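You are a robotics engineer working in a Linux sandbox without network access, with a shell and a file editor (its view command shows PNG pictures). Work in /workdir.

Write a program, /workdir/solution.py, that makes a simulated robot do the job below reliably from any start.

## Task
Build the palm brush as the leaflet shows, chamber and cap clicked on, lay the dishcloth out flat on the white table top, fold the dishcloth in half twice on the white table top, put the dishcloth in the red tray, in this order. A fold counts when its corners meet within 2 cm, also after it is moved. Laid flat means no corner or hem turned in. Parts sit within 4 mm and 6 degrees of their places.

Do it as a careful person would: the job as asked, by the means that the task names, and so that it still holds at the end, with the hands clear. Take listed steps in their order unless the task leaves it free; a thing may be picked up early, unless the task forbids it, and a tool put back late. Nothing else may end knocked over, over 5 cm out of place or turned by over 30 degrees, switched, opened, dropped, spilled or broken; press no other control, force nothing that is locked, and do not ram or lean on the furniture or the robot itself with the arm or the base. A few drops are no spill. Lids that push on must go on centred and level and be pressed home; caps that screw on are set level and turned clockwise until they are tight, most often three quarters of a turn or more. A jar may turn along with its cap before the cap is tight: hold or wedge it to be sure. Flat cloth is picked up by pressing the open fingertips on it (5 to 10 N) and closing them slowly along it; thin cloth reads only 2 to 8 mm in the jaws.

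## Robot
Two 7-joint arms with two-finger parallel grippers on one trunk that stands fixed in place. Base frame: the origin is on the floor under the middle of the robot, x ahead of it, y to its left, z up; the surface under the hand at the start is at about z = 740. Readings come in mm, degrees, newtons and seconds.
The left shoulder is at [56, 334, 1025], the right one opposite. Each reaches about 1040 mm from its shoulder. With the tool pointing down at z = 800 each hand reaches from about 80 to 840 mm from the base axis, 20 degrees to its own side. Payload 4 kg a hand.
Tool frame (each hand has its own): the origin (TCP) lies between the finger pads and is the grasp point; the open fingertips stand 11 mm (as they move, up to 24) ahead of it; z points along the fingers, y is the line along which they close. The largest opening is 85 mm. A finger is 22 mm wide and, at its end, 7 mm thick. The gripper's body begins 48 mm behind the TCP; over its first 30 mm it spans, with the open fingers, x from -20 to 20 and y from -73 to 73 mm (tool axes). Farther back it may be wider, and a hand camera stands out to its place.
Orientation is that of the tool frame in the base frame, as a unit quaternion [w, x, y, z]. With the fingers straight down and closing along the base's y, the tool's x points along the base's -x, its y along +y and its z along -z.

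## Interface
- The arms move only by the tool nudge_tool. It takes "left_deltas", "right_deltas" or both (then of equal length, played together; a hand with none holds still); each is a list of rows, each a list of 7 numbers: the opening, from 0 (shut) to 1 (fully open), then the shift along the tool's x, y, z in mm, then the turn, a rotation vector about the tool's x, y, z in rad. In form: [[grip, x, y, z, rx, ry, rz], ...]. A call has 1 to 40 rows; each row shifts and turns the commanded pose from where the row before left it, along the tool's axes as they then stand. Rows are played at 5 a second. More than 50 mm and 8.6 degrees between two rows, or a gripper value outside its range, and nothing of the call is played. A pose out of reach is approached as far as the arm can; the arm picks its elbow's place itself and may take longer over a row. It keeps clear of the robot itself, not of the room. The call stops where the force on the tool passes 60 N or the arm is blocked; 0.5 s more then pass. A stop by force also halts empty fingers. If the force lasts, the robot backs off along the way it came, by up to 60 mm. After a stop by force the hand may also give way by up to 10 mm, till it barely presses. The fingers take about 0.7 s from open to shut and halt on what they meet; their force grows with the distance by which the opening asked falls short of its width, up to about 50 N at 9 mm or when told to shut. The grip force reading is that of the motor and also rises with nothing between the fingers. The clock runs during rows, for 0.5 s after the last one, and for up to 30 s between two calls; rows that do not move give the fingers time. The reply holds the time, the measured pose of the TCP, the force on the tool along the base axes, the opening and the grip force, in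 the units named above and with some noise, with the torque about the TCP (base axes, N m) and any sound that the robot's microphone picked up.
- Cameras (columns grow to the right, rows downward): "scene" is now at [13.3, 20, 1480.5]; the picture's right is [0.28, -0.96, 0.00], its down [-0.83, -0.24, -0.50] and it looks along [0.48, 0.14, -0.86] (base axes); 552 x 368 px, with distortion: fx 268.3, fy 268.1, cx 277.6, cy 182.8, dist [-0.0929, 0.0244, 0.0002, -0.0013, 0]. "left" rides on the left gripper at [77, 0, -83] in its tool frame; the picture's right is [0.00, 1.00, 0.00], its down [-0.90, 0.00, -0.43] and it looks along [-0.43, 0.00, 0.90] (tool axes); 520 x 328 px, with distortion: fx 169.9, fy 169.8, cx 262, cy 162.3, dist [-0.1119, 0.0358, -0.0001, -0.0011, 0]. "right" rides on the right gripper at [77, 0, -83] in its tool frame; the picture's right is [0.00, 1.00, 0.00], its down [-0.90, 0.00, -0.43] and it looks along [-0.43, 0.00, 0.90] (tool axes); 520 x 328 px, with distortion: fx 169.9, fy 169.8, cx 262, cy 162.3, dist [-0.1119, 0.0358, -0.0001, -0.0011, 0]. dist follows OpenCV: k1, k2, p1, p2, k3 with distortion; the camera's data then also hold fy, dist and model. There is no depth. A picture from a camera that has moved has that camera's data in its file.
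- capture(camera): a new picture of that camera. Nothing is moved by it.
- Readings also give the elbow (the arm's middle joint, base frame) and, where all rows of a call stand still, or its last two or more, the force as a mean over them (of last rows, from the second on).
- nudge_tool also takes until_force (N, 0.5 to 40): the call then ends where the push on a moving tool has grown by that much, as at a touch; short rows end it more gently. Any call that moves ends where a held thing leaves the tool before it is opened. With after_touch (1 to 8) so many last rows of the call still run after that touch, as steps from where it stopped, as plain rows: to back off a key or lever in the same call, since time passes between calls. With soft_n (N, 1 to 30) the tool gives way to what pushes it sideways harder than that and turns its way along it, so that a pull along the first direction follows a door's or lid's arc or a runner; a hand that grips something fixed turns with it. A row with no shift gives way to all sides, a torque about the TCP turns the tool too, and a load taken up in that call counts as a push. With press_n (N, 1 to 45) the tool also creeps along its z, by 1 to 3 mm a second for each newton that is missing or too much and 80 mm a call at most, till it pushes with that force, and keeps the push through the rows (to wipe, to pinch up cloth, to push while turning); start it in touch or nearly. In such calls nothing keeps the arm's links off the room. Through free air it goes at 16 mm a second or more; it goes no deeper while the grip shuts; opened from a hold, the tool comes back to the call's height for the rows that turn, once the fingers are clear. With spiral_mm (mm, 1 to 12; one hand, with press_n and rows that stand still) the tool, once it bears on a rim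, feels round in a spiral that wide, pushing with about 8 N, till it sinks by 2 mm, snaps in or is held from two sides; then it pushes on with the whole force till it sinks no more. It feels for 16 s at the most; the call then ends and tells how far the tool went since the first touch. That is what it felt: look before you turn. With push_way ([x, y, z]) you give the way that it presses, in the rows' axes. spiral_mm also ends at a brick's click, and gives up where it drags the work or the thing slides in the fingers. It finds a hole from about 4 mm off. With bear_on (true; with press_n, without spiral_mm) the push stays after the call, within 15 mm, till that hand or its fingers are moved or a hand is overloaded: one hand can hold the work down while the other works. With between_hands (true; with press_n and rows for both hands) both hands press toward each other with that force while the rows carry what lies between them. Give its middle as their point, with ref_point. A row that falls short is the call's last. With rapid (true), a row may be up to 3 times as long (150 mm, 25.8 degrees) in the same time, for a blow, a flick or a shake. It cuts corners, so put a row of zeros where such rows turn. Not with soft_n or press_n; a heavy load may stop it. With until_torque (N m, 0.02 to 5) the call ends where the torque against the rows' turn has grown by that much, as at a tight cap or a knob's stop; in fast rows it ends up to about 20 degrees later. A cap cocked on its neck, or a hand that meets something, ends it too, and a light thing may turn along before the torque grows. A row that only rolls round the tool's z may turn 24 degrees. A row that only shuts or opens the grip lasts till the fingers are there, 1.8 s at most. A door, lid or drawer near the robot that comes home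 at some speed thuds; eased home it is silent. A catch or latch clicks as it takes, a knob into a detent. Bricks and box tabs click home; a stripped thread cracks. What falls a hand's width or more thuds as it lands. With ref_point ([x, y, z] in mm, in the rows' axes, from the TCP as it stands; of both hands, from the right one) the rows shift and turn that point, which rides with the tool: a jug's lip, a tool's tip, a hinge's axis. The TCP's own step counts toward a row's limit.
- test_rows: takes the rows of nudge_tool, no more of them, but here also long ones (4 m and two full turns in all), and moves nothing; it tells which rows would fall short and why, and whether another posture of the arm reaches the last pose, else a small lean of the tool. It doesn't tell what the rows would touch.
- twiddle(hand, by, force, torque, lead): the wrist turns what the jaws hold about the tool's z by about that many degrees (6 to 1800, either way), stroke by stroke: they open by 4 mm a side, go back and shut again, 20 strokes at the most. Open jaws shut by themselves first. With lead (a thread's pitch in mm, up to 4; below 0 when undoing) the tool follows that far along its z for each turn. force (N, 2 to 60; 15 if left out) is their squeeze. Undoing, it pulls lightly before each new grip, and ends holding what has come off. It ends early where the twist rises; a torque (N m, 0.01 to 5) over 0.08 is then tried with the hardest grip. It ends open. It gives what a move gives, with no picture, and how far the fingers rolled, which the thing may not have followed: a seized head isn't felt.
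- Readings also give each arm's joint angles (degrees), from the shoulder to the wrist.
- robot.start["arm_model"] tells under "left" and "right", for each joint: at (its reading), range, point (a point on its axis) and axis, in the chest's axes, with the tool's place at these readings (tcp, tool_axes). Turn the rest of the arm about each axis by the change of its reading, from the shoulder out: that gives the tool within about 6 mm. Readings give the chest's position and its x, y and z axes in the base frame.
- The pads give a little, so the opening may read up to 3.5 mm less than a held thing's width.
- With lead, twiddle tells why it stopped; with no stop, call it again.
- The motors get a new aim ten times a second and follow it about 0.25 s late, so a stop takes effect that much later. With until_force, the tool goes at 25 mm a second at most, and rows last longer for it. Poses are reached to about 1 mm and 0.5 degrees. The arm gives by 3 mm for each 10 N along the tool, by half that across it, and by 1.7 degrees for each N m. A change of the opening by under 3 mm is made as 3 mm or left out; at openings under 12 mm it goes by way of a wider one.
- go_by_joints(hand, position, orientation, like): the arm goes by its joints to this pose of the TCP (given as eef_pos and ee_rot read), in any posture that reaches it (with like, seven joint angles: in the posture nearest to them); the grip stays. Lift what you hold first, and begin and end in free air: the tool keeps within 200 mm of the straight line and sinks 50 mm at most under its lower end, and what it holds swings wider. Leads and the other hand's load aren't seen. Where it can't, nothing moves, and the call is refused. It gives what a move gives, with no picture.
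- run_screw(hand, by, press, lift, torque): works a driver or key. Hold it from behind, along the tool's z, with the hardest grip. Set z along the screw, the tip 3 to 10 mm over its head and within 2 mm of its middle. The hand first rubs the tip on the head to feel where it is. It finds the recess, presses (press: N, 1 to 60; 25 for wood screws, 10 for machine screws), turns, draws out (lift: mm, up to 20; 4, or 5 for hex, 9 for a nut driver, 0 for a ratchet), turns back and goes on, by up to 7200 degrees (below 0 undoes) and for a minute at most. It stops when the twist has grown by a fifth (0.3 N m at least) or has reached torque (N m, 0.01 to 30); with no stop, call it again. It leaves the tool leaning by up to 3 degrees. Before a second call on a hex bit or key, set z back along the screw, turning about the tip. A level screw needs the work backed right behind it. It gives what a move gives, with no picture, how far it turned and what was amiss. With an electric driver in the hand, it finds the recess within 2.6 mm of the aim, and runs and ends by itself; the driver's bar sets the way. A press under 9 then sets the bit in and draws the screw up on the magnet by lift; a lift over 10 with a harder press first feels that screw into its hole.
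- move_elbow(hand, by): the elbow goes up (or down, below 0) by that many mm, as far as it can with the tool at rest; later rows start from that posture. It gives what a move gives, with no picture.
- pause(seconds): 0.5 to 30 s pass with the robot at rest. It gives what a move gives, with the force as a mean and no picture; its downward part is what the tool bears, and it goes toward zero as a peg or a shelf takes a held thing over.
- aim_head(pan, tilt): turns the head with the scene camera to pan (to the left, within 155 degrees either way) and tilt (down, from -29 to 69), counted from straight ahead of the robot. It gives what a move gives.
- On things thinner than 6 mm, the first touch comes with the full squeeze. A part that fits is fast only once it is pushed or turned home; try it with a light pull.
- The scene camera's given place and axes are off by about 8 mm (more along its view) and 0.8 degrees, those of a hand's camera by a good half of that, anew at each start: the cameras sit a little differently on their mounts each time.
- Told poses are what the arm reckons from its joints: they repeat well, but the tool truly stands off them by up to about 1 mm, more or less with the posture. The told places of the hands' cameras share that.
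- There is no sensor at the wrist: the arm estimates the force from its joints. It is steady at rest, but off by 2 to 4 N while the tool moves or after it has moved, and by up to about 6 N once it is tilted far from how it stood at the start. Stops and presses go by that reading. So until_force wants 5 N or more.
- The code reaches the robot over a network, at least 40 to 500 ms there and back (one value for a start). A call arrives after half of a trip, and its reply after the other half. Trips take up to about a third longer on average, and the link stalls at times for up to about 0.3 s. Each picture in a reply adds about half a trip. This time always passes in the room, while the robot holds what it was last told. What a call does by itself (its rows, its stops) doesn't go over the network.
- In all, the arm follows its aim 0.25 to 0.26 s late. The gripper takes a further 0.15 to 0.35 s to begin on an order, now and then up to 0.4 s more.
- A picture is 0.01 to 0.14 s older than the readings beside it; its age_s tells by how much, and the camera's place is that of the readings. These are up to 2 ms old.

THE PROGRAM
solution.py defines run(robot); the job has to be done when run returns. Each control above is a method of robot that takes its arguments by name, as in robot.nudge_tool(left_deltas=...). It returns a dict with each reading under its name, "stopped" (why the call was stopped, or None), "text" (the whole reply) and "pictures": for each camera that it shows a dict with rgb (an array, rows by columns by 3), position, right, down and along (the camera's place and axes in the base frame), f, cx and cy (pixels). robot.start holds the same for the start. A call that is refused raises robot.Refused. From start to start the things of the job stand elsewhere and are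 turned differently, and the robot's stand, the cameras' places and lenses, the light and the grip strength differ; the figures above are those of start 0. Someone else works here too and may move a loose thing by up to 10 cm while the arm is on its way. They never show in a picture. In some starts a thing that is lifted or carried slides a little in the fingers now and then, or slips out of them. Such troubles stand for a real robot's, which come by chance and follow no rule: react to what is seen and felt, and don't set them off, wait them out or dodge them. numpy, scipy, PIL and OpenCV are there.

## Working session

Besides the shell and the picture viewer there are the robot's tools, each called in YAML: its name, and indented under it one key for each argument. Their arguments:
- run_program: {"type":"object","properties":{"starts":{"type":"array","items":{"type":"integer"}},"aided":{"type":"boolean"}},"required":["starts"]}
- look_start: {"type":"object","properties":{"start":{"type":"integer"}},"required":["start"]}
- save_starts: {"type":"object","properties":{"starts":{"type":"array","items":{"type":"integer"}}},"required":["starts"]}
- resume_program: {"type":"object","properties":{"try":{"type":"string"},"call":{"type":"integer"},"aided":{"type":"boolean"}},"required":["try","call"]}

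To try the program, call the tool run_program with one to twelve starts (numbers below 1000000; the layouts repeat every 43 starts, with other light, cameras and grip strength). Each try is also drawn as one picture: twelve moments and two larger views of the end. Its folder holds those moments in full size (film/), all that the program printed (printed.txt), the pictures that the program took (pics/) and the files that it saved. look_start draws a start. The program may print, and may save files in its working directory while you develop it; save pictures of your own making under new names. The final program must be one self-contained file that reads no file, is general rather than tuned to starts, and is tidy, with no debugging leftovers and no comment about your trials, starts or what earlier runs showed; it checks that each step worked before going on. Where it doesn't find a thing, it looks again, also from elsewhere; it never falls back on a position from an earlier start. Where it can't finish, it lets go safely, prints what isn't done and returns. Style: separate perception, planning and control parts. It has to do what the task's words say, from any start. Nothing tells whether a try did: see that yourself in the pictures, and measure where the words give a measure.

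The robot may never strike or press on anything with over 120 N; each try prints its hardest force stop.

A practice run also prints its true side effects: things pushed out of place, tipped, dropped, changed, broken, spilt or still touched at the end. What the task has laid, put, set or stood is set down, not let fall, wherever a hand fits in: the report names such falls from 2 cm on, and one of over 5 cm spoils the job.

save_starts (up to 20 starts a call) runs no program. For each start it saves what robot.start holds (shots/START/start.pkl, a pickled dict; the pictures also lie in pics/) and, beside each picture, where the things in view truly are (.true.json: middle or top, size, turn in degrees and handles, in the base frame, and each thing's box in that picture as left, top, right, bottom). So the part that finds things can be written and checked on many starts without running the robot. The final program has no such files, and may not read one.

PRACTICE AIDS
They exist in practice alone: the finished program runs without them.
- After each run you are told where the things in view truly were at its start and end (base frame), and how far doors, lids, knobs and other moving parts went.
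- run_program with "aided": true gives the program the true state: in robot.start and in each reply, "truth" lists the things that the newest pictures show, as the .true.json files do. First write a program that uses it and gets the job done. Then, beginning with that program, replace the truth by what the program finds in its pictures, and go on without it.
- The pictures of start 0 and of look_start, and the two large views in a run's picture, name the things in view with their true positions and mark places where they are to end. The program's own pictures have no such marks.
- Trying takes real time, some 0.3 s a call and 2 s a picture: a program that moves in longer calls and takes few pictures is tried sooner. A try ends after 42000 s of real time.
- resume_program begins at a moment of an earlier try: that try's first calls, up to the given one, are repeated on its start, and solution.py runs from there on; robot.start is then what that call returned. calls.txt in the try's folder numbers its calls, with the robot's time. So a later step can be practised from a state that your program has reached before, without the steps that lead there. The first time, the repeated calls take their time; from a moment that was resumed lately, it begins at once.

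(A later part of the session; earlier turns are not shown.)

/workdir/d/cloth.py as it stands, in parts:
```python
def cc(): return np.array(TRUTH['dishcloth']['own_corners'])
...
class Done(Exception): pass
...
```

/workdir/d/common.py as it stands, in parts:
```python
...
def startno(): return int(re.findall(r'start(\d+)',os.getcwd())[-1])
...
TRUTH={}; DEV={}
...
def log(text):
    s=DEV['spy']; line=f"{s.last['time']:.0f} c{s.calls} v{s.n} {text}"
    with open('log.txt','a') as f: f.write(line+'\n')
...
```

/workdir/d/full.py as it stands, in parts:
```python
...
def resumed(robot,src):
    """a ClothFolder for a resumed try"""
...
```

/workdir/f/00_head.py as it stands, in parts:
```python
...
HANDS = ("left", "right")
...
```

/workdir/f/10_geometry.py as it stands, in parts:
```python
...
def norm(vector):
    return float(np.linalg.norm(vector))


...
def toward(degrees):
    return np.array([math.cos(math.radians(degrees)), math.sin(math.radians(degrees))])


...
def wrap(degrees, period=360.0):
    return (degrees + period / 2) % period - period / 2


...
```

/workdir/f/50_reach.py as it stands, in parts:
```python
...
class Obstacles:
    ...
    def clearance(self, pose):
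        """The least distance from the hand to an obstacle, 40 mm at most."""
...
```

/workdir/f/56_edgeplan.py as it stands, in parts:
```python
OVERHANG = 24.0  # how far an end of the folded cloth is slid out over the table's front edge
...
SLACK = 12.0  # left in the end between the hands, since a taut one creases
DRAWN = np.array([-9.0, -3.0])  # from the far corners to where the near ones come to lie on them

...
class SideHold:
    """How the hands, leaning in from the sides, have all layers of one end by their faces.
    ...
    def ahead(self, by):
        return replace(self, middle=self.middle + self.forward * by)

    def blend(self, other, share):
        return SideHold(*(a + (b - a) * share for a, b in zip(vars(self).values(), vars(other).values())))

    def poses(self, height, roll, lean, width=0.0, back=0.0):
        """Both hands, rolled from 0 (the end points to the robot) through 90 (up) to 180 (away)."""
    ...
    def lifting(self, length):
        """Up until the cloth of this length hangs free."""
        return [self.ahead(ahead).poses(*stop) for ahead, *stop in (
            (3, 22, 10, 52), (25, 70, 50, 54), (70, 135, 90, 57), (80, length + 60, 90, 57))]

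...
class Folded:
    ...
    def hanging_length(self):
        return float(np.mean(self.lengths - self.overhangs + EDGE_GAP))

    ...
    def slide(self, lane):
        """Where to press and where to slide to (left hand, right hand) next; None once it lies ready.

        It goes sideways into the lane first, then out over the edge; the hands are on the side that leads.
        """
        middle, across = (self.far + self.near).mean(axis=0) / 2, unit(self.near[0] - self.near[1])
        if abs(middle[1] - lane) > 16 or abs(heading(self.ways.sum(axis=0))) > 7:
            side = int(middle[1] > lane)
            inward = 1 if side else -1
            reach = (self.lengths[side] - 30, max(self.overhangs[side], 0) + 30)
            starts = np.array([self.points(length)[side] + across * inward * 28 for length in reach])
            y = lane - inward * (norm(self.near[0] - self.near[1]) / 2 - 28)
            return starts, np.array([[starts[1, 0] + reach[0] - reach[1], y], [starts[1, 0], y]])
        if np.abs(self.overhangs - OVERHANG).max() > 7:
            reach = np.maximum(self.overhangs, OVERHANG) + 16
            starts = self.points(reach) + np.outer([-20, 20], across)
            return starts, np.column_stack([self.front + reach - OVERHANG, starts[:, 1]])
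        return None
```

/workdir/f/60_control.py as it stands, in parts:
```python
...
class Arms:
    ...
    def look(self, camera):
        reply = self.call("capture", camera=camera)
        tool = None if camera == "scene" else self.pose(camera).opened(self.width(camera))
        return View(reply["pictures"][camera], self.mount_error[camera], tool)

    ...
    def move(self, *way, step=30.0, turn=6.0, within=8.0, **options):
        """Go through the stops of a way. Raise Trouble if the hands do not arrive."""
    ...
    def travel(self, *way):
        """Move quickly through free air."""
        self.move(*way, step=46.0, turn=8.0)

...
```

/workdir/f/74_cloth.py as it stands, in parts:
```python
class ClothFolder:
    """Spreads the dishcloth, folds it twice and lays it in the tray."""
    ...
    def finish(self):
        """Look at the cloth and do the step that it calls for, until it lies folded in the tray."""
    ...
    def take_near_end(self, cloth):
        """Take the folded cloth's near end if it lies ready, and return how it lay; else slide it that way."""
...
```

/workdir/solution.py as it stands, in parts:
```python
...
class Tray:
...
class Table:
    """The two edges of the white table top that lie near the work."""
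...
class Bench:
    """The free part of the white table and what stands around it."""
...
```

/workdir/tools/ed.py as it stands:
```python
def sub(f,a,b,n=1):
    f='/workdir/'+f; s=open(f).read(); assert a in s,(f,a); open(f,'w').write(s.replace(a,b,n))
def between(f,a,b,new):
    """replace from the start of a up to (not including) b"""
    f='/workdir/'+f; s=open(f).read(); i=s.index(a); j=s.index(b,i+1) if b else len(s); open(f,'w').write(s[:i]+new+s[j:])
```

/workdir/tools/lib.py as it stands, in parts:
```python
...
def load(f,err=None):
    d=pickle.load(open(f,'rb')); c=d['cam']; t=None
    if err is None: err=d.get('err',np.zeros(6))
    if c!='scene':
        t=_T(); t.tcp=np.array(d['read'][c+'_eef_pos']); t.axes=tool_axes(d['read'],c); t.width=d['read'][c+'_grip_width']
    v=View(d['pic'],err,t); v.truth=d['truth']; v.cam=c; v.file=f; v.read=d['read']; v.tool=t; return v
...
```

View /workdir/runs/113_start59/film.png

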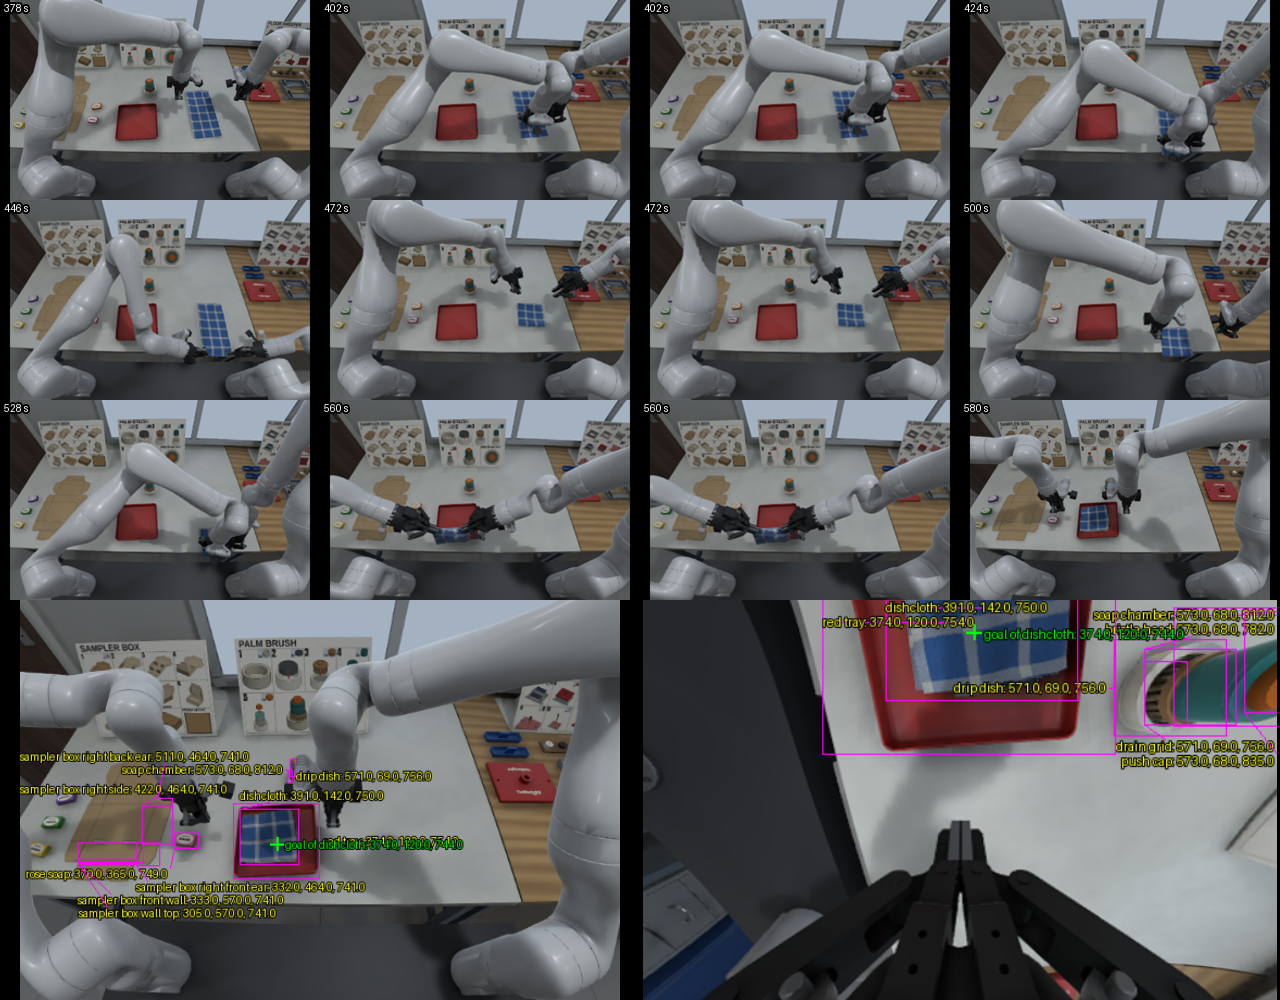

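```bash
cd /workdir && python - <<'E'
import sys; sys.path.insert(0,'tools')
from ed import *
sub('f/56_edgeplan.py','DRAWN = np.array([-9.0, -3.0])','DRAWN = np.array([2.0, 7.0])')
sub('f/56_edgeplan.py','if np.abs(self.overhangs - OVERHANG).max() > 7:','if np.abs(self.overhangs - OVERHANG).max() > 10:')
E
cat > d/ld.py <<'E'
def state(tag,base):
    A=DEV['arms']; A.look('scene'); c=cc(); tr=np.array(TRUTH['red tray']['centre'][:2])
    R=np.array([base.forward,toward(base.line)]); e=(c[:,:2]-base.middle)@R.T
    sp=np.linalg.norm(c[:,None]-c,axis=-1).max()
    log(f" {tag} S{sp:.0f} "+' '.join(f"({a:.0f},{b:.0f},z{z-744:.0f})" for (a,b),z in zip(e,c[:,2]))+f" tray{(R@(tr-base.middle)).round().astype(int).tolist()} mid{(R@(np.array(TRUTH['dishcloth']['centre'][:2])-base.middle)).round().astype(int).tolist()}".replace(', ',','))
def at(base,s,h,roll,lean,width=0.,back=0.): return base.ahead(s).poses(h,roll,lean,width,back)
def hang_over(s,folded):
    A=s.arms; t=s.bench.tray; L=folded.hanging_length()
    base=SideHold(t.centre,90+wrap(t.yaw-90,90),folded.hold().span-SLACK)
    hold=replace(folded.hold(),span=base.span)
    A.move(*hold.lifting(L),step=15.0,turn=8.0)
    A.move(hold.ahead(80).blend(base.ahead(-75),0.5).poses(L+60,90,57),at(base,-75,L+50,90,50),step=20.0)
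    pickle.dump((vars(base),L),open('land.pkl','wb')); log(f"hanging L {L:.0f} span {base.span:.0f} line {base.line:.0f}")
    return base,L
def _put(s,cloth):
    folded=s.take_near_end(cloth)
    if folded:
        base,L=hang_over(s,folded); experiment(s,base,L); raise Done()
_put.__name__='put_in_tray'; ClothFolder.put_in_tray=_put
def run(robot):
    F=resumed(robot,SRC); F.folds=FOLDS; F.lengths=LENGTHS
    try:
        if HUNG:
            b,L=pickle.load(open(f'/workdir/runs/{HUNG}_start{startno()}/land.pkl','rb')); F.arms.asked_width={h:0. for h in HANDS}
            experiment(F,SideHold(**b),L)
        else: F.finish()
    except Done: log('stopped')
    except Trouble as t: log(f'trouble {t}')
E
cat > d/v.py <<'E'
SRC='096'; FOLDS=1; LENGTHS=np.array([302,299.]); HUNG=None
def experiment(s,base,L):
    A=s.arms; state('hang',base)
    V={'shallow':[(-75,L+6,90,50),(-55,L-4,90,50),(-28,L-22,100,50),(5,L-52,115,50),(38,L-88,135,48),(62,22,150,45)],
       'steep':[(-72,L+6,90,50),(-62,L-4,90,50),(-42,L-22,100,50),(-8,L-52,115,50),(30,L-88,135,48),(62,22,150,45)],
       'back':[(75,L+6,90,50),(55,L-4,90,50),(28,L-22,80,50),(-5,L-52,65,50),(-38,L-88,45,48),(-62,22,30,45)]}
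    for n,(name,way) in enumerate(V.items()):
        A.move(at(base,way[0][0],L+50,90,50),step=20.)
        for k,stop in enumerate(way):
            A.move(at(base,*stop),step=8.,turn=8.)
            if (n==0 and k!=4) or k in (2,5): state(f'{name}{k}',base)
        A.move(*[at(base,*stop) for stop in way[-2:0:-1]],at(base,way[1][0],L+50,90,50),step=15.,turn=8.); state('up',base)
E
./mk cloth full stat v ld
```

```text
(no output)
```

resume_program:
  try: "112_start59"
  call: 206
  aided: true

```text
start 59: the program ran to its end; ended at 580 s after 77 calls; force stops 0; side effects: dish cloth is still touched; picture: runs/114_start59/film.png
truly, at the start (base frame, mm): drip dish middle [572.0, 68.0, 756.0], turned -90.0 degrees; drain grid middle [644.0, 156.0, 748.0], turned 85.0 degrees; bristle head middle [679.0, 0.0, 758.0], turned 30.0 degrees; soap chamber middle [669.0, 235.0, 759.0], turned 22.0 degrees; push cap middle [504.0, -42.0, 750.0], turned -47.0 degrees; dishcloth middle [583.0, -245.0, 760.0], its own corners [[555.0, -192.0, 741.0], [529.0, -290.0, 741.0], [643.0, -318.0, 741.0], [662.0, -128.0, 741.0]], 34% lying open; white table top top [610.0, 200.0, 740.0], turned 90.0 degrees; set tray top [364.0, 125.0, 744.0], turned -86.0 degrees; sandal soap middle [455.0, 365.0, 749.0], turned -81.0 degrees; rose soap middle [370.0, 365.0, 749.0], turned -95.0 degrees; sampler box right back ear middle [511.0, 464.0, 741.0], turned to 0.0 degrees (shut 90.0, open 0.0); red tray middle [364.0, 125.0, 754.0], turned -86.0 degrees; sampler box right side middle [422.0, 464.0, 741.0], turned to -0.0 degrees (shut 90.0, open 0.0); sampler box right lid wing middle [598.0, 475.0, 741.0], turned to 0.0 degrees (shut 90.0, open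 0.0); sampler box right front ear middle [332.0, 464.0, 741.0], turned to -0.0 degrees (shut 90.0, open 0.0); sampler box back wall middle [511.0, 570.0, 741.0], turned to -0.0 degrees (shut 90.0, open 0.0)
truly, at the end (base frame, mm): drip dish middle [571.0, 69.0, 756.0], turned -90.0 degrees; drain grid middle [571.0, 69.0, 756.0], turned 168.0 degrees; bristle head middle [573.0, 68.0, 782.0], turned -51.0 degrees; soap chamber middle [573.0, 68.0, 812.0], turned 18.0 degrees; push cap middle [573.0, 68.0, 835.0], turned -33.0 degrees; dishcloth middle [419.0, 120.0, 874.0], its own corners [[419.0, 44.0, 819.0], [432.0, 49.0, 816.0], [427.0, 48.0, 809.0], [416.0, 49.0, 806.0]], 7% lying open; white table top top [610.0, 200.0, 740.0], turned 90.0 degrees; set tray top [364.0, 125.0, 744.0], turned -86.0 degrees; red tray middle [364.0, 125.0, 754.0], turned -86.0 degrees; sandal soap middle [455.0, 365.0, 749.0], turned -81.0 degrees; rose soap middle [370.0, 365.0, 749.0], turned -95.0 degrees; sampler box right side middle [422.0, 464.0, 741.0], turned to -0.0 degrees (shut 90.0, open 0.0); sampler box right front ear middle [332.0, 464.0, 741.0], turned to -0.0 degrees (shut 90.0, open 0.0); sampler box right back ear middle [511.0, 464.0, 741.0], turned to 0.0 degrees (shut 90.0, open 0.0); sampler box right lid wing middle [598.0, 475.0, 741.0], turned to 0.0 degrees (shut 90.0, open 0.0); sampler box middle [422.0, 570.0, 741.0], turned -90.0 degrees
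truly, parts that move: sampler box right back ear turns from 90 (shut) to 0 (open) degrees: 0 at the start, 0 to 0 on the way, 0 at the end; sampler box right side turns from 90 (shut) to 0 (open) degrees: -0 at the start, -0 to -0 on the way, -0 at the end; sampler box right lid wing turns from 90 (shut) to 0 (open) degrees: 0 at the start, 0 to 0 on the way, 0 at the end; sampler box right front ear turns from 90 (shut) to 0 (open) degrees: -0 at the start, -0 to -0 on the way, -0 at the end; sampler box back wall turns from 90 (shut) to 0 (open) degrees: -0 at the start, -0 to -0 on the way, -0 at the end; sampler box inner wall turns from 90 (shut) to 0 (open) degrees: -0 at the start, -0 to -0 on the way, -0 at the end; sampler box wall top turns from 90 (shut) to 0 (open) degrees: -0 at the start, -0 to -0 on the way, -0 at the end; sampler box front wall turns from 90 (shut) to 0 (open) degrees: -0 at the start, -0 to -0 on the way, -0 at the end
```

```bash
cd /workdir && tools/lg 114 . 40
```

```text
== 114_start59
433 c4 v3 SEEN 0.51 top 12 gaps [-4,-4,3] [3,-1,-11] | a0.45 [141,280,145,272] [2,6,1,1] fold_again
451 c14 v6   faces w2.3 f49 w2.3 f48 like 0.95 over [20. 25.] pulled [-5.  1.]
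472 c21 v8 SEEN 0.26 top 26 SPREAD 10 c0(0,0,z1) c2(0,-4,z2) c3(-4,-4,z2) c1(-2,-4,z10) | a0.24 [146,155,148,145] [3,3,4,4] put_in_tray
472 c21 v8   slide [[-153, 0], [-157, 0]] over [-128. -134.]
494 c28 v10 SEEN 0.26 top 20 SPREAD 8 c0(0,0,z2) c3(-3,-4,z2) c2(1,-3,z3) c1(-2,-3,z9) | a0.21 [145,132,144,120] [4,2,0,1] put_in_tray
512 c38 v13   faces w3.7 f35 w4.4 f49 like 0.87 over [22. 24.] pulled [-4.  4.]
522 c41 v14  hang S12 (-72,-72,z75) (-62,-70,z72) (-69,-71,z68) (-72,-69,z66) tray[1,0] mid[-69,-3]
526 c44 v15  shallow0 S13 (-74,-79,z35) (-62,-77,z31) (-69,-78,z27) (-73,-76,z25) tray[1,0] mid[-70,-7]
528 c46 v16  shallow1 S12 (-54,-78,z25) (-43,-77,z21) (-50,-77,z17) (-53,-75,z14) tray[1,0] mid[-50,-7]
530 c48 v17  shallow2 S24 (-39,-78,z6) (-16,-75,z1) (-29,-77,z2) (-37,-75,z1) tray[1,0] mid[-24,-7]
533 c50 v18  shallow3 S53 (-60,-74,z7) (-7,-78,z1) (-30,-75,z1) (-36,-75,z2) tray[1,0] mid[-2,-6]
538 c53 v19  shallow5 S54 (-52,-72,z1) (2,-82,z1) (-19,-78,z1) (-23,-81,z3) tray[1,0] mid[31,-8]
542 c55 v20  up S24 (-64,-84,z74) (-47,-67,z72) (-61,-73,z69) (-62,-78,z64) tray[1,0] mid[-52,-7]
549 c60 v21  steep2 S26 (-61,-83,z5) (-39,-69,z2) (-51,-73,z2) (-57,-78,z1) tray[1,0] mid[-42,-7]
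556 c64 v22  steep5 S29 (-43,-90,z4) (-16,-79,z1) (-36,-80,z1) (-43,-87,z2) tray[1,0] mid[19,-9]
561 c66 v23  up S24 (-75,-86,z75) (-57,-69,z73) (-69,-73,z68) (-72,-78,z64) tray[1,0] mid[-61,-6]
568 c71 v24  back2 S32 (28,-81,z5) (59,-71,z4) (47,-73,z1) (38,-77,z1) tray[1,0] mid[39,-7]
575 c75 v25  back5 S21 (30,-80,z3) (47,-68,z6) (48,-71,z2) (42,-77,z1) tray[1,0] mid[-18,-5]
580 c77 v26  up S16 (52,-85,z75) (62,-80,z72) (56,-81,z65) (49,-80,z62) tray[1,0] mid[55,-9]
580 c77 v26 stopped
```

```bash
cd /workdir
cat > d/v.py <<'E'
SRC='096'; FOLDS=2; LENGTHS=None; HUNG='114'
def experiment(s,base,L):
    A=s.arms; log(f'L {L:.0f}')
    V={'rimA':[(-150,L-14,90,50),(-95,L-30,100,50),(-45,72,125,50),(0,50,150,48),(35,34,170,45),(58,20,180,45)],
       'rimB':[(-150,L-14,90,50),(-85,L-16,95,50),(-45,L-30,110,50),(-5,72,130,48),(30,45,150,45),(58,22,160,45)],
       'floor':[(-80,L-12,90,50),(-45,L-22,90,50),(-10,L-38,105,50),(20,L-62,120,50),(48,L-90,140,48),(68,22,150,45)]}
    for n,(name,way) in enumerate(V.items()):
        A.move(at(base,way[0][0],L+50,90,50),step=20.)
        for k,stop in enumerate(way):
            A.move(at(base,*stop),step=10.,turn=8.)
            if (n==0 and k) or k in (2,3,5): state(f'{name}{k}',base)
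        A.move(at(base,30,50,140,48),at(base,-20,L-20,100,50),at(base,-40,L+50,90,50),step=15.,turn=8.); state('up',base)
E
./mk cloth full stat v ld
```

```text
(no output)
```

resume_program:
  try: "114_start59"
  call: 247
  aided: true

```text
start 59: the program ran to its end; ended at 582 s after 39 calls; force stops 0; side effects: dish cloth is still touched; picture: runs/115_start59/film.png
truly, at the start (base frame, mm): drip dish middle [572.0, 68.0, 756.0], turned -90.0 degrees; drain grid middle [644.0, 156.0, 748.0], turned 85.0 degrees; bristle head middle [679.0, 0.0, 758.0], turned 30.0 degrees; soap chamber middle [669.0, 235.0, 759.0], turned 22.0 degrees; push cap middle [504.0, -42.0, 750.0], turned -47.0 degrees; dishcloth middle [583.0, -245.0, 760.0], its own corners [[555.0, -192.0, 741.0], [529.0, -290.0, 741.0], [643.0, -318.0, 741.0], [662.0, -128.0, 741.0]], 34% lying open; white table top top [610.0, 200.0, 740.0], turned 90.0 degrees; set tray top [364.0, 125.0, 744.0], turned -86.0 degrees; sandal soap middle [455.0, 365.0, 749.0], turned -81.0 degrees; rose soap middle [370.0, 365.0, 749.0], turned -95.0 degrees; sampler box right back ear middle [511.0, 464.0, 741.0], turned to 0.0 degrees (shut 90.0, open 0.0); red tray middle [364.0, 125.0, 754.0], turned -86.0 degrees; sampler box right side middle [422.0, 464.0, 741.0], turned to -0.0 degrees (shut 90.0, open 0.0); sampler box right lid wing middle [598.0, 475.0, 741.0], turned to 0.0 degrees (shut 90.0, open 0.0); sampler box right front ear middle [332.0, 464.0, 741.0], turned to -0.0 degrees (shut 90.0, open 0.0); sampler box back wall middle [511.0, 570.0, 741.0], turned to -0.0 degrees (shut 90.0, open 0.0)
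truly, at the end (base frame, mm): drip dish middle [571.0, 69.0, 756.0], turned -90.0 degrees; bristle head middle [573.0, 68.0, 782.0], turned -51.0 degrees; soap chamber middle [573.0, 68.0, 812.0], turned 18.0 degrees; push cap middle [573.0, 68.0, 835.0], turned -33.0 degrees; dishcloth middle [323.0, 115.0, 873.0], its own corners [[319.0, 39.0, 820.0], [332.0, 40.0, 816.0], [325.0, 40.0, 806.0], [318.0, 46.0, 805.0]], 7% lying open; white table top top [610.0, 200.0, 740.0], turned 90.0 degrees; set tray top [364.0, 125.0, 744.0], turned -86.0 degrees; red tray middle [364.0, 125.0, 754.0], turned -86.0 degrees; rose soap middle [370.0, 365.0, 749.0], turned -95.0 degrees; sandal soap middle [455.0, 365.0, 749.0], turned -81.0 degrees; sampler box right front ear middle [332.0, 464.0, 741.0], turned to -0.0 degrees (shut 90.0, open 0.0); sampler box right side middle [422.0, 464.0, 741.0], turned to -0.0 degrees (shut 90.0, open 0.0); sampler box right back ear middle [511.0, 464.0, 741.0], turned to 0.0 degrees (shut 90.0, open 0.0); sampler box front wall middle [333.0, 570.0, 741.0], turned to -0.0 degrees (shut 90.0, open 0.0); sampler box wall top middle [305.0, 570.0, 741.0], turned to -0.0 degrees (shut 90.0, open 0.0); sampler box inner wall middle [277.0, 570.0, 741.0], turned to -0.0 degrees (shut 90.0, open 0.0)
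truly, parts that move: sampler box right back ear turns from 90 (shut) to 0 (open) degrees: 0 at the start, 0 to 0 on the way, 0 at the end; sampler box right side turns from 90 (shut) to 0 (open) degrees: -0 at the start, -0 to -0 on the way, -0 at the end; sampler box right lid wing turns from 90 (shut) to 0 (open) degrees: 0 at the start, 0 to 0 on the way, 0 at the end; sampler box right front ear turns from 90 (shut) to 0 (open) degrees: -0 at the start, -0 to -0 on the way, -0 at the end; sampler box back wall turns from 90 (shut) to 0 (open) degrees: -0 at the start, -0 to -0 on the way, -0 at the end; sampler box inner wall turns from 90 (shut) to 0 (open) degrees: -0 at the start, -0 to -0 on the way, -0 at the end; sampler box wall top turns from 90 (shut) to 0 (open) degrees: -0 at the start, -0 to -0 on the way, -0 at the end; sampler box front wall turns from 90 (shut) to 0 (open) degrees: -0 at the start, -0 to -0 on the way, -0 at the end
```

```bash
cd /workdir && tools/lg 115 . 40
```

```text
== 115_start59
523 c1 v1 L 142
530 c5 v2  rimA1 S30 (-135,-79,z0) (-105,-80,z-3) (-118,-80,z-2) (-128,-77,z-3) tray[1,0] mid[-104,-8]
532 c7 v3  rimA2 S23 (-141,-67,z-3) (-118,-73,z-2) (-130,-71,z1) (-136,-69,z-3) tray[1,0] mid[-78,-4]
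535 c9 v4  rimA3 S17 (-124,-70,z29) (-108,-77,z27) (-114,-74,z28) (-122,-73,z28) tray[1,0] mid[-53,-5]
537 c11 v5  rimA4 S9 (-87,-75,z6) (-85,-77,z1) (-93,-73,z2) (-93,-74,z4) tray[1,0] mid[-23,-6]
539 c13 v6  rimA5 S9 (-66,-73,z6) (-66,-77,z1) (-74,-74,z2) (-73,-73,z4) tray[1,0] mid[-3,-4]
544 c15 v7  up S14 (-40,-84,z76) (-28,-82,z72) (-38,-83,z64) (-39,-79,z64) tray[1,0] mid[-37,-8]
553 c20 v8  rimB2 S15 (-111,-82,z11) (-107,-85,z11) (-114,-82,z4) (-116,-78,z2) tray[1,0] mid[-77,-8]
556 c22 v9  rimB3 S23 (-93,-78,z20) (-93,-79,z1) (-94,-77,z16) (-95,-75,z24) tray[1,0] mid[-43,-7]
559 c25 v10  rimB5 S12 (-67,-73,z5) (-64,-74,z1) (-74,-72,z4) (-75,-70,z5) tray[1,0] mid[-2,-3]
564 c27 v11  up S16 (-40,-85,z77) (-29,-83,z73) (-34,-83,z64) (-39,-78,z63) tray[1,0] mid[-38,-9]
571 c32 v12  floor2 S31 (-64,-83,z2) (-45,-87,z1) (-62,-82,z1) (-74,-79,z1) tray[1,0] mid[-29,-8]
573 c34 v13  floor3 S30 (-64,-82,z4) (-45,-87,z1) (-62,-82,z1) (-73,-78,z1) tray[1,0] mid[-15,-8]
577 c37 v14  floor5 S25 (-58,-75,z5) (-46,-83,z1) (-61,-77,z1) (-69,-71,z3) tray[1,0] mid[8,-6]
581 c39 v15  up S20 (-44,-84,z76) (-30,-84,z72) (-36,-83,z61) (-44,-76,z60) tray[1,0] mid[-39,-8]
```

```bash
cd /workdir
cat > d/v.py <<'E'
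SRC='096'; FOLDS=2; LENGTHS=None; HUNG='114'
def experiment(s,base,L):
    A=s.arms
    A.move(at(base,58,16,180,45),step=8.); state('down',base)
    A.move(*[at(base,58,16,180,45,w) for w in (12,24,24,24)]); state('open',base)
    for k,stop in enumerate([(70,17,180,45,24,4),(80,22,180,45,24,10),(84,45,180,45,24,16),(84,80,180,45,24,22)]):
        A.move(at(base,*stop),step=8.); state(f'out{k}',base)
    A.travel(at(base,70,125,90,30,24,50)); s.expected=base.middle; s.in_tray=True; s.finish()
E
./mk cloth full stat v ld
```

```text
(no output)
```

resume_program:
  try: "115_start59"
  call: 260
  aided: true

```text
start 59: the program ran to its end; ended at 562 s after 17 calls; force stops 0; side effects: none; picture: runs/116_start59/film.png
truly, at the start (base frame, mm): drip dish middle [572.0, 68.0, 756.0], turned -90.0 degrees; drain grid middle [644.0, 156.0, 748.0], turned 85.0 degrees; bristle head middle [679.0, 0.0, 758.0], turned 30.0 degrees; soap chamber middle [669.0, 235.0, 759.0], turned 22.0 degrees; push cap middle [504.0, -42.0, 750.0], turned -47.0 degrees; dishcloth middle [583.0, -245.0, 760.0], its own corners [[555.0, -192.0, 741.0], [529.0, -290.0, 741.0], [643.0, -318.0, 741.0], [662.0, -128.0, 741.0]], 34% lying open; white table top top [610.0, 200.0, 740.0], turned 90.0 degrees; set tray top [364.0, 125.0, 744.0], turned -86.0 degrees; sandal soap middle [455.0, 365.0, 749.0], turned -81.0 degrees; rose soap middle [370.0, 365.0, 749.0], turned -95.0 degrees; sampler box right back ear middle [511.0, 464.0, 741.0], turned to 0.0 degrees (shut 90.0, open 0.0); red tray middle [364.0, 125.0, 754.0], turned -86.0 degrees; sampler box right side middle [422.0, 464.0, 741.0], turned to -0.0 degrees (shut 90.0, open 0.0); sampler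 box right lid wing middle [598.0, 475.0, 741.0], turned to 0.0 degrees (shut 90.0, open 0.0); sampler box right front ear middle [332.0, 464.0, 741.0], turned to -0.0 degrees (shut 90.0, open 0.0); sampler box back wall middle [511.0, 570.0, 741.0], turned to -0.0 degrees (shut 90.0, open 0.0)
truly, at the end (base frame, mm): drip dish middle [571.0, 69.0, 756.0], turned -90.0 degrees; drain grid middle [571.0, 69.0, 756.0], turned 168.0 degrees; bristle head middle [573.0, 68.0, 782.0], turned -51.0 degrees; soap chamber middle [573.0, 68.0, 812.0], turned 18.0 degrees; push cap middle [573.0, 68.0, 835.0], turned -33.0 degrees; dishcloth middle [372.0, 117.0, 748.0], its own corners [[316.0, 40.0, 749.0], [316.0, 38.0, 745.0], [308.0, 40.0, 746.0], [308.0, 41.0, 748.0]], 27% lying open; white table top top [610.0, 200.0, 740.0], turned 90.0 degrees; set tray top [375.0, 121.0, 744.0], turned -84.0 degrees; rose soap middle [370.0, 365.0, 749.0], turned -95.0 degrees; sandal soap middle [455.0, 365.0, 749.0], turned -81.0 degrees; red tray middle [375.0, 121.0, 754.0], turned -84.0 degrees; sampler box right front ear middle [332.0, 464.0, 741.0], turned to -0.0 degrees (shut 90.0, open 0.0); sampler box right side middle [422.0, 464.0, 741.0], turned to -0.0 degrees (shut 90.0, open 0.0); sampler box right back ear middle [511.0, 464.0, 741.0], turned to 0.0 degrees (shut 90.0, open 0.0); sampler box front wall middle [333.0, 570.0, 741.0], turned to -0.0 degrees (shut 90.0, open 0.0); sampler box wall top middle [305.0, 570.0, 741.0], turned to -0.0 degrees (shut 90.0, open 0.0)
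truly, parts that move: sampler box right back ear turns from 90 (shut) to 0 (open) degrees: 0 at the start, 0 to 0 on the way, 0 at the end; sampler box right side turns from 90 (shut) to 0 (open) degrees: -0 at the start, -0 to -0 on the way, -0 at the end; sampler box right lid wing turns from 90 (shut) to 0 (open) degrees: 0 at the start, 0 to 0 on the way, 0 at the end; sampler box right front ear turns from 90 (shut) to 0 (open) degrees: -0 at the start, -0 to -0 on the way, -0 at the end; sampler box back wall turns from 90 (shut) to 0 (open) degrees: -0 at the start, -0 to -0 on the way, -0 at the end; sampler box inner wall turns from 90 (shut) to 0 (open) degrees: -0 at the start, -0 to -0 on the way, -0 at the end; sampler box wall top turns from 90 (shut) to 0 (open) degrees: -0 at the start, -0 to -0 on the way, -0 at the end; sampler box front wall turns from 90 (shut) to 0 (open) degrees: -0 at the start, -0 to -0 on the way, -0 at the end
```

```bash
cd /workdir && tools/lg 116 . 20; sed -n 1,30p tools/sv.py
```

```text
== 116_start59
541 c3 v2  down S9 (-65,-73,z6) (-66,-77,z1) (-73,-74,z2) (-72,-74,z4) tray[1,0] mid[-3,-5]
543 c5 v3  open S9 (-65,-78,z5) (-65,-80,z1) (-73,-78,z2) (-73,-77,z4) tray[2,-3] mid[-3,-7]
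545 c7 v4  out0 S9 (-56,-80,z5) (-56,-82,z1) (-64,-79,z2) (-63,-78,z4) tray[10,-3] mid[5,-8]
546 c9 v5  out1 S9 (-52,-82,z5) (-52,-84,z1) (-60,-82,z2) (-60,-81,z4) tray[12,-5] mid[8,-9]
549 c11 v6  out2 S9 (-52,-82,z5) (-52,-84,z1) (-60,-82,z2) (-60,-81,z4) tray[12,-5] mid[8,-9]
551 c13 v7  out3 S9 (-52,-82,z5) (-52,-84,z1) (-60,-82,z2) (-60,-81,z4) tray[12,-5] mid[8,-9]
561 c17 v9 SEEN 0.27 top 24 SPREAD 9 c1(0,0,z5) c2(-8,2,z6) c3(-8,3,z8) c0(0,2,z9) | a0.25 [140,153,144,154] [4,1,5,10] None
# sv.py RUN N [r] : last N surveys of each start
import sys
exec(open('/workdir/tools/lib.py').read())
n=int(sys.argv[2]); r=int(sys.argv[3]) if len(sys.argv)>3 else 200; ims=[]
ds=G(sys.argv[1]+'*')
for d in ds:
    seen=[int(l.split()[2][1:]) for l in open(d+'/log.txt') if ' SEEN' in l][-n:]
    if not seen: continue
    row=[cloth_picture(pair(d.split('/')[-1],k),r,r/(150 if n*len(ds)>6 else 220),outline_draw if len(sys.argv)>4 else None) for k in seen]
    ims+=row+[np.zeros_like(row[0])]*(n-len(row))
sheet(ims,n if n>3 else min(2*n,len(ims)))
```

```bash
cd /workdir && cat f/50_reach.py | sed -n 1,90p; ./mk; cat > /tmp/t.py <<'E'
import sys,pickle; sys.path.insert(0,'/workdir')
from solution import *
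b,L=pickle.load(open('/workdir/runs/114_start59/land.pkl','rb')); base=SideHold(**b)
d=pickle.load(open('/workdir/runs/096_start59/bench.pkl','rb'))
tray=Tray(**{k:v for k,v in d['tray'].items() if k in Tray.__dataclass_fields__}); B=Bench(Table(210,-495),tray,d['brush'])
print(base)
for lean in (45,40,35,30):
  for h,w in ((16,0),(16,24),(16,16),(20,16)):
    P=base.ahead(58).poses(h,180,lean,w)
    print(lean,h,w,[round(B.clearance({k:p})) for k,p in P.items()],round(B.clearance(P)),end=' | ')
  print()
E
python /tmp/t.py
```

```text
# ======================================================================================
# Planning
# ======================================================================================

def within_reach(hand, pose):
    distance = norm(pose.wrist - SHOULDER[hand])
    return WRIST_RANGE[0] <= distance <= WRIST_RANGE[1]


def reaching(hand, pose, along=None):
    """The pose, leant about the fingertips as little as reach demands.

    It leans either way along the given line, or else along the line to the hand's shoulder.
    """
    along = unit(SHOULDER[hand][:2] - pose.tcp[:2]) if along is None else along
    tip = pose.tip
    for angle in sorted(range(-60, 61), key=abs):
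        leant = Pose.at_tip(tip, pose.yaw, pose.lean + along * angle, pose.width)
        if within_reach(hand, leant) and norm(leant.lean) < 70:
            return leant
    raise Trouble(f"the {hand} hand cannot reach there")


def tip_edge(pitch):
    """The shift that puts the lowest ends of pitched fingertips where their middles were."""
    return at_height(-unit(pitch) * min(6.0, 1.5 * norm(pitch)), 0.2 * norm(pitch))


def usable_yaws(hand, place, step=15):
    """The yaws that the hand's wrist can take at a place."""
    bearing = heading(np.asarray(place)[:2] - SHOULDER[hand][:2])
    return [bearing + SIDE[hand] * turn for turn in range(15, 321, step)]


def nearer_hand(place):
    return min(HANDS, key=lambda hand: norm(place[:2] - SHOULDER[hand][:2]))


def parked(hand):
    """Out to the side, where the hand hides nothing from the head's camera."""
    return Pose.at_tip([390, SIDE[hand] * 600, 1030], SIDE[hand] * 150, width=FULL_OPEN)


def camera_above(hand, place, tip_z, yaw, width):
    """The pose that holds the hand's camera straight above a place."""
    pose = Pose.at_tip(at_height(place + toward(yaw) * CAMERA_ON_TOOL[0], tip_z), yaw, width=width)
    for _ in range(3):
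        pose = reaching(hand, Pose.at_tip(pose.tip, yaw, width=width))
        pose = pose.shifted(at_height(place - (pose.tcp + pose.axes @ CAMERA_ON_TOOL)[:2], 0.0))
    return reaching(hand, pose)


def hand_spheres(pose):
    """Spheres that cover the hand: their centres and radii."""
    half, tip = pose.width / 2, finger_reach(pose.width)
    spheres = [[*CAMERA_ON_TOOL + [0, 0, -12], 32], [0, 0, -100, 42], [0, 0, -160, 46], [0, 0, -60, 24]]
    for side in (-1, 1):
        spheres += [[x, side * (half + 4), tip - 5, 5] for x in (-6, 6)]
        spheres += [[0, side * (half + 5), tip - 22, 11], [0, side * (half + 15), tip - 45, 14],
                    [0, side * (48 + 0.26 * half), -52, 16]]
    spheres = np.array(spheres, float)
    return pose.tcp + spheres[:, :3] @ pose.axes.T, spheres[:, 3]


class Obstacles:
    """Upright columns (x, y, top), and the leaflets, which lean back behind whatever is farthest."""

    def __init__(self, columns, target):
        columns = np.asarray(columns, float).reshape(-1, 3)
        self.columns = columns[np.linalg.norm(columns[:, :2] - target, axis=1) < 330]
        self.leaflet_foot = max(LEAFLET_FOOT, target[0] + 45)

    def clearance(self, pose):
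        """The least distance from the hand to an obstacle, 40 mm at most."""
        centres, radii = hand_spheres(pose)
        behind = self.leaflet_foot + LEAFLET_SLOPE * (centres[:, 2] - TABLE_Z) - centres[:, 0]
        gaps = behind / math.hypot(1, LEAFLET_SLOPE)
        if len(self.columns):
            offsets = centres[:, None] - self.columns
            offsets[..., 2] = np.maximum(offsets[..., 2], 0)
            gaps = np.minimum(gaps, np.linalg.norm(offsets, axis=-1).min(axis=1))
        return min(40.0, float((gaps - radii).min()))


def plan_view(hand, place, tip_z, yaw, width, obstacles):
    """A clear pose for looking straight down at a place, with about this yaw if possible."""
    poses = [camera_above(hand, place, tip_z, other, width) for other in [yaw, *usable_yaws(hand, place, 30)]]
    poses = [pose for pose in poses if 5 < wrist_turn(hand, pose.tcp, pose.yaw) < 330]
    return max(poses, key=lambda pose: min(obstacles.clearance(pose), 15)
               - 0.02 * abs(pose.yaw - yaw) - 0.4 * norm(pose.lean))
SideHold(middle=array([362.94717407, 125.31921387]), line=93.6913833618164, span=94.3344202476388)
45 16 0 [0, 0] 0 | 45 16 24 [0, 0] 0 | 45 16 16 [0, 0] 0 | 45 20 16 [3, 3] 3 | 
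40 16 0 [4, 4] 4 | 40 16 24 [4, 4] 4 | 40 16 16 [4, 4] 4 | 40 20 16 [7, 7] 7 | 
35 16 0 [8, 8] 8 | 35 16 24 [8, 8] 8 | 35 16 16 [8, 8] 8 | 35 20 16 [11, 11] 11 | 
30 16 0 [12, 12] 12 | 30 16 24 [12, 12] 12 | 30 16 16 [12, 12] 12 | 30 20 16 [15, 15] 15 | 
```

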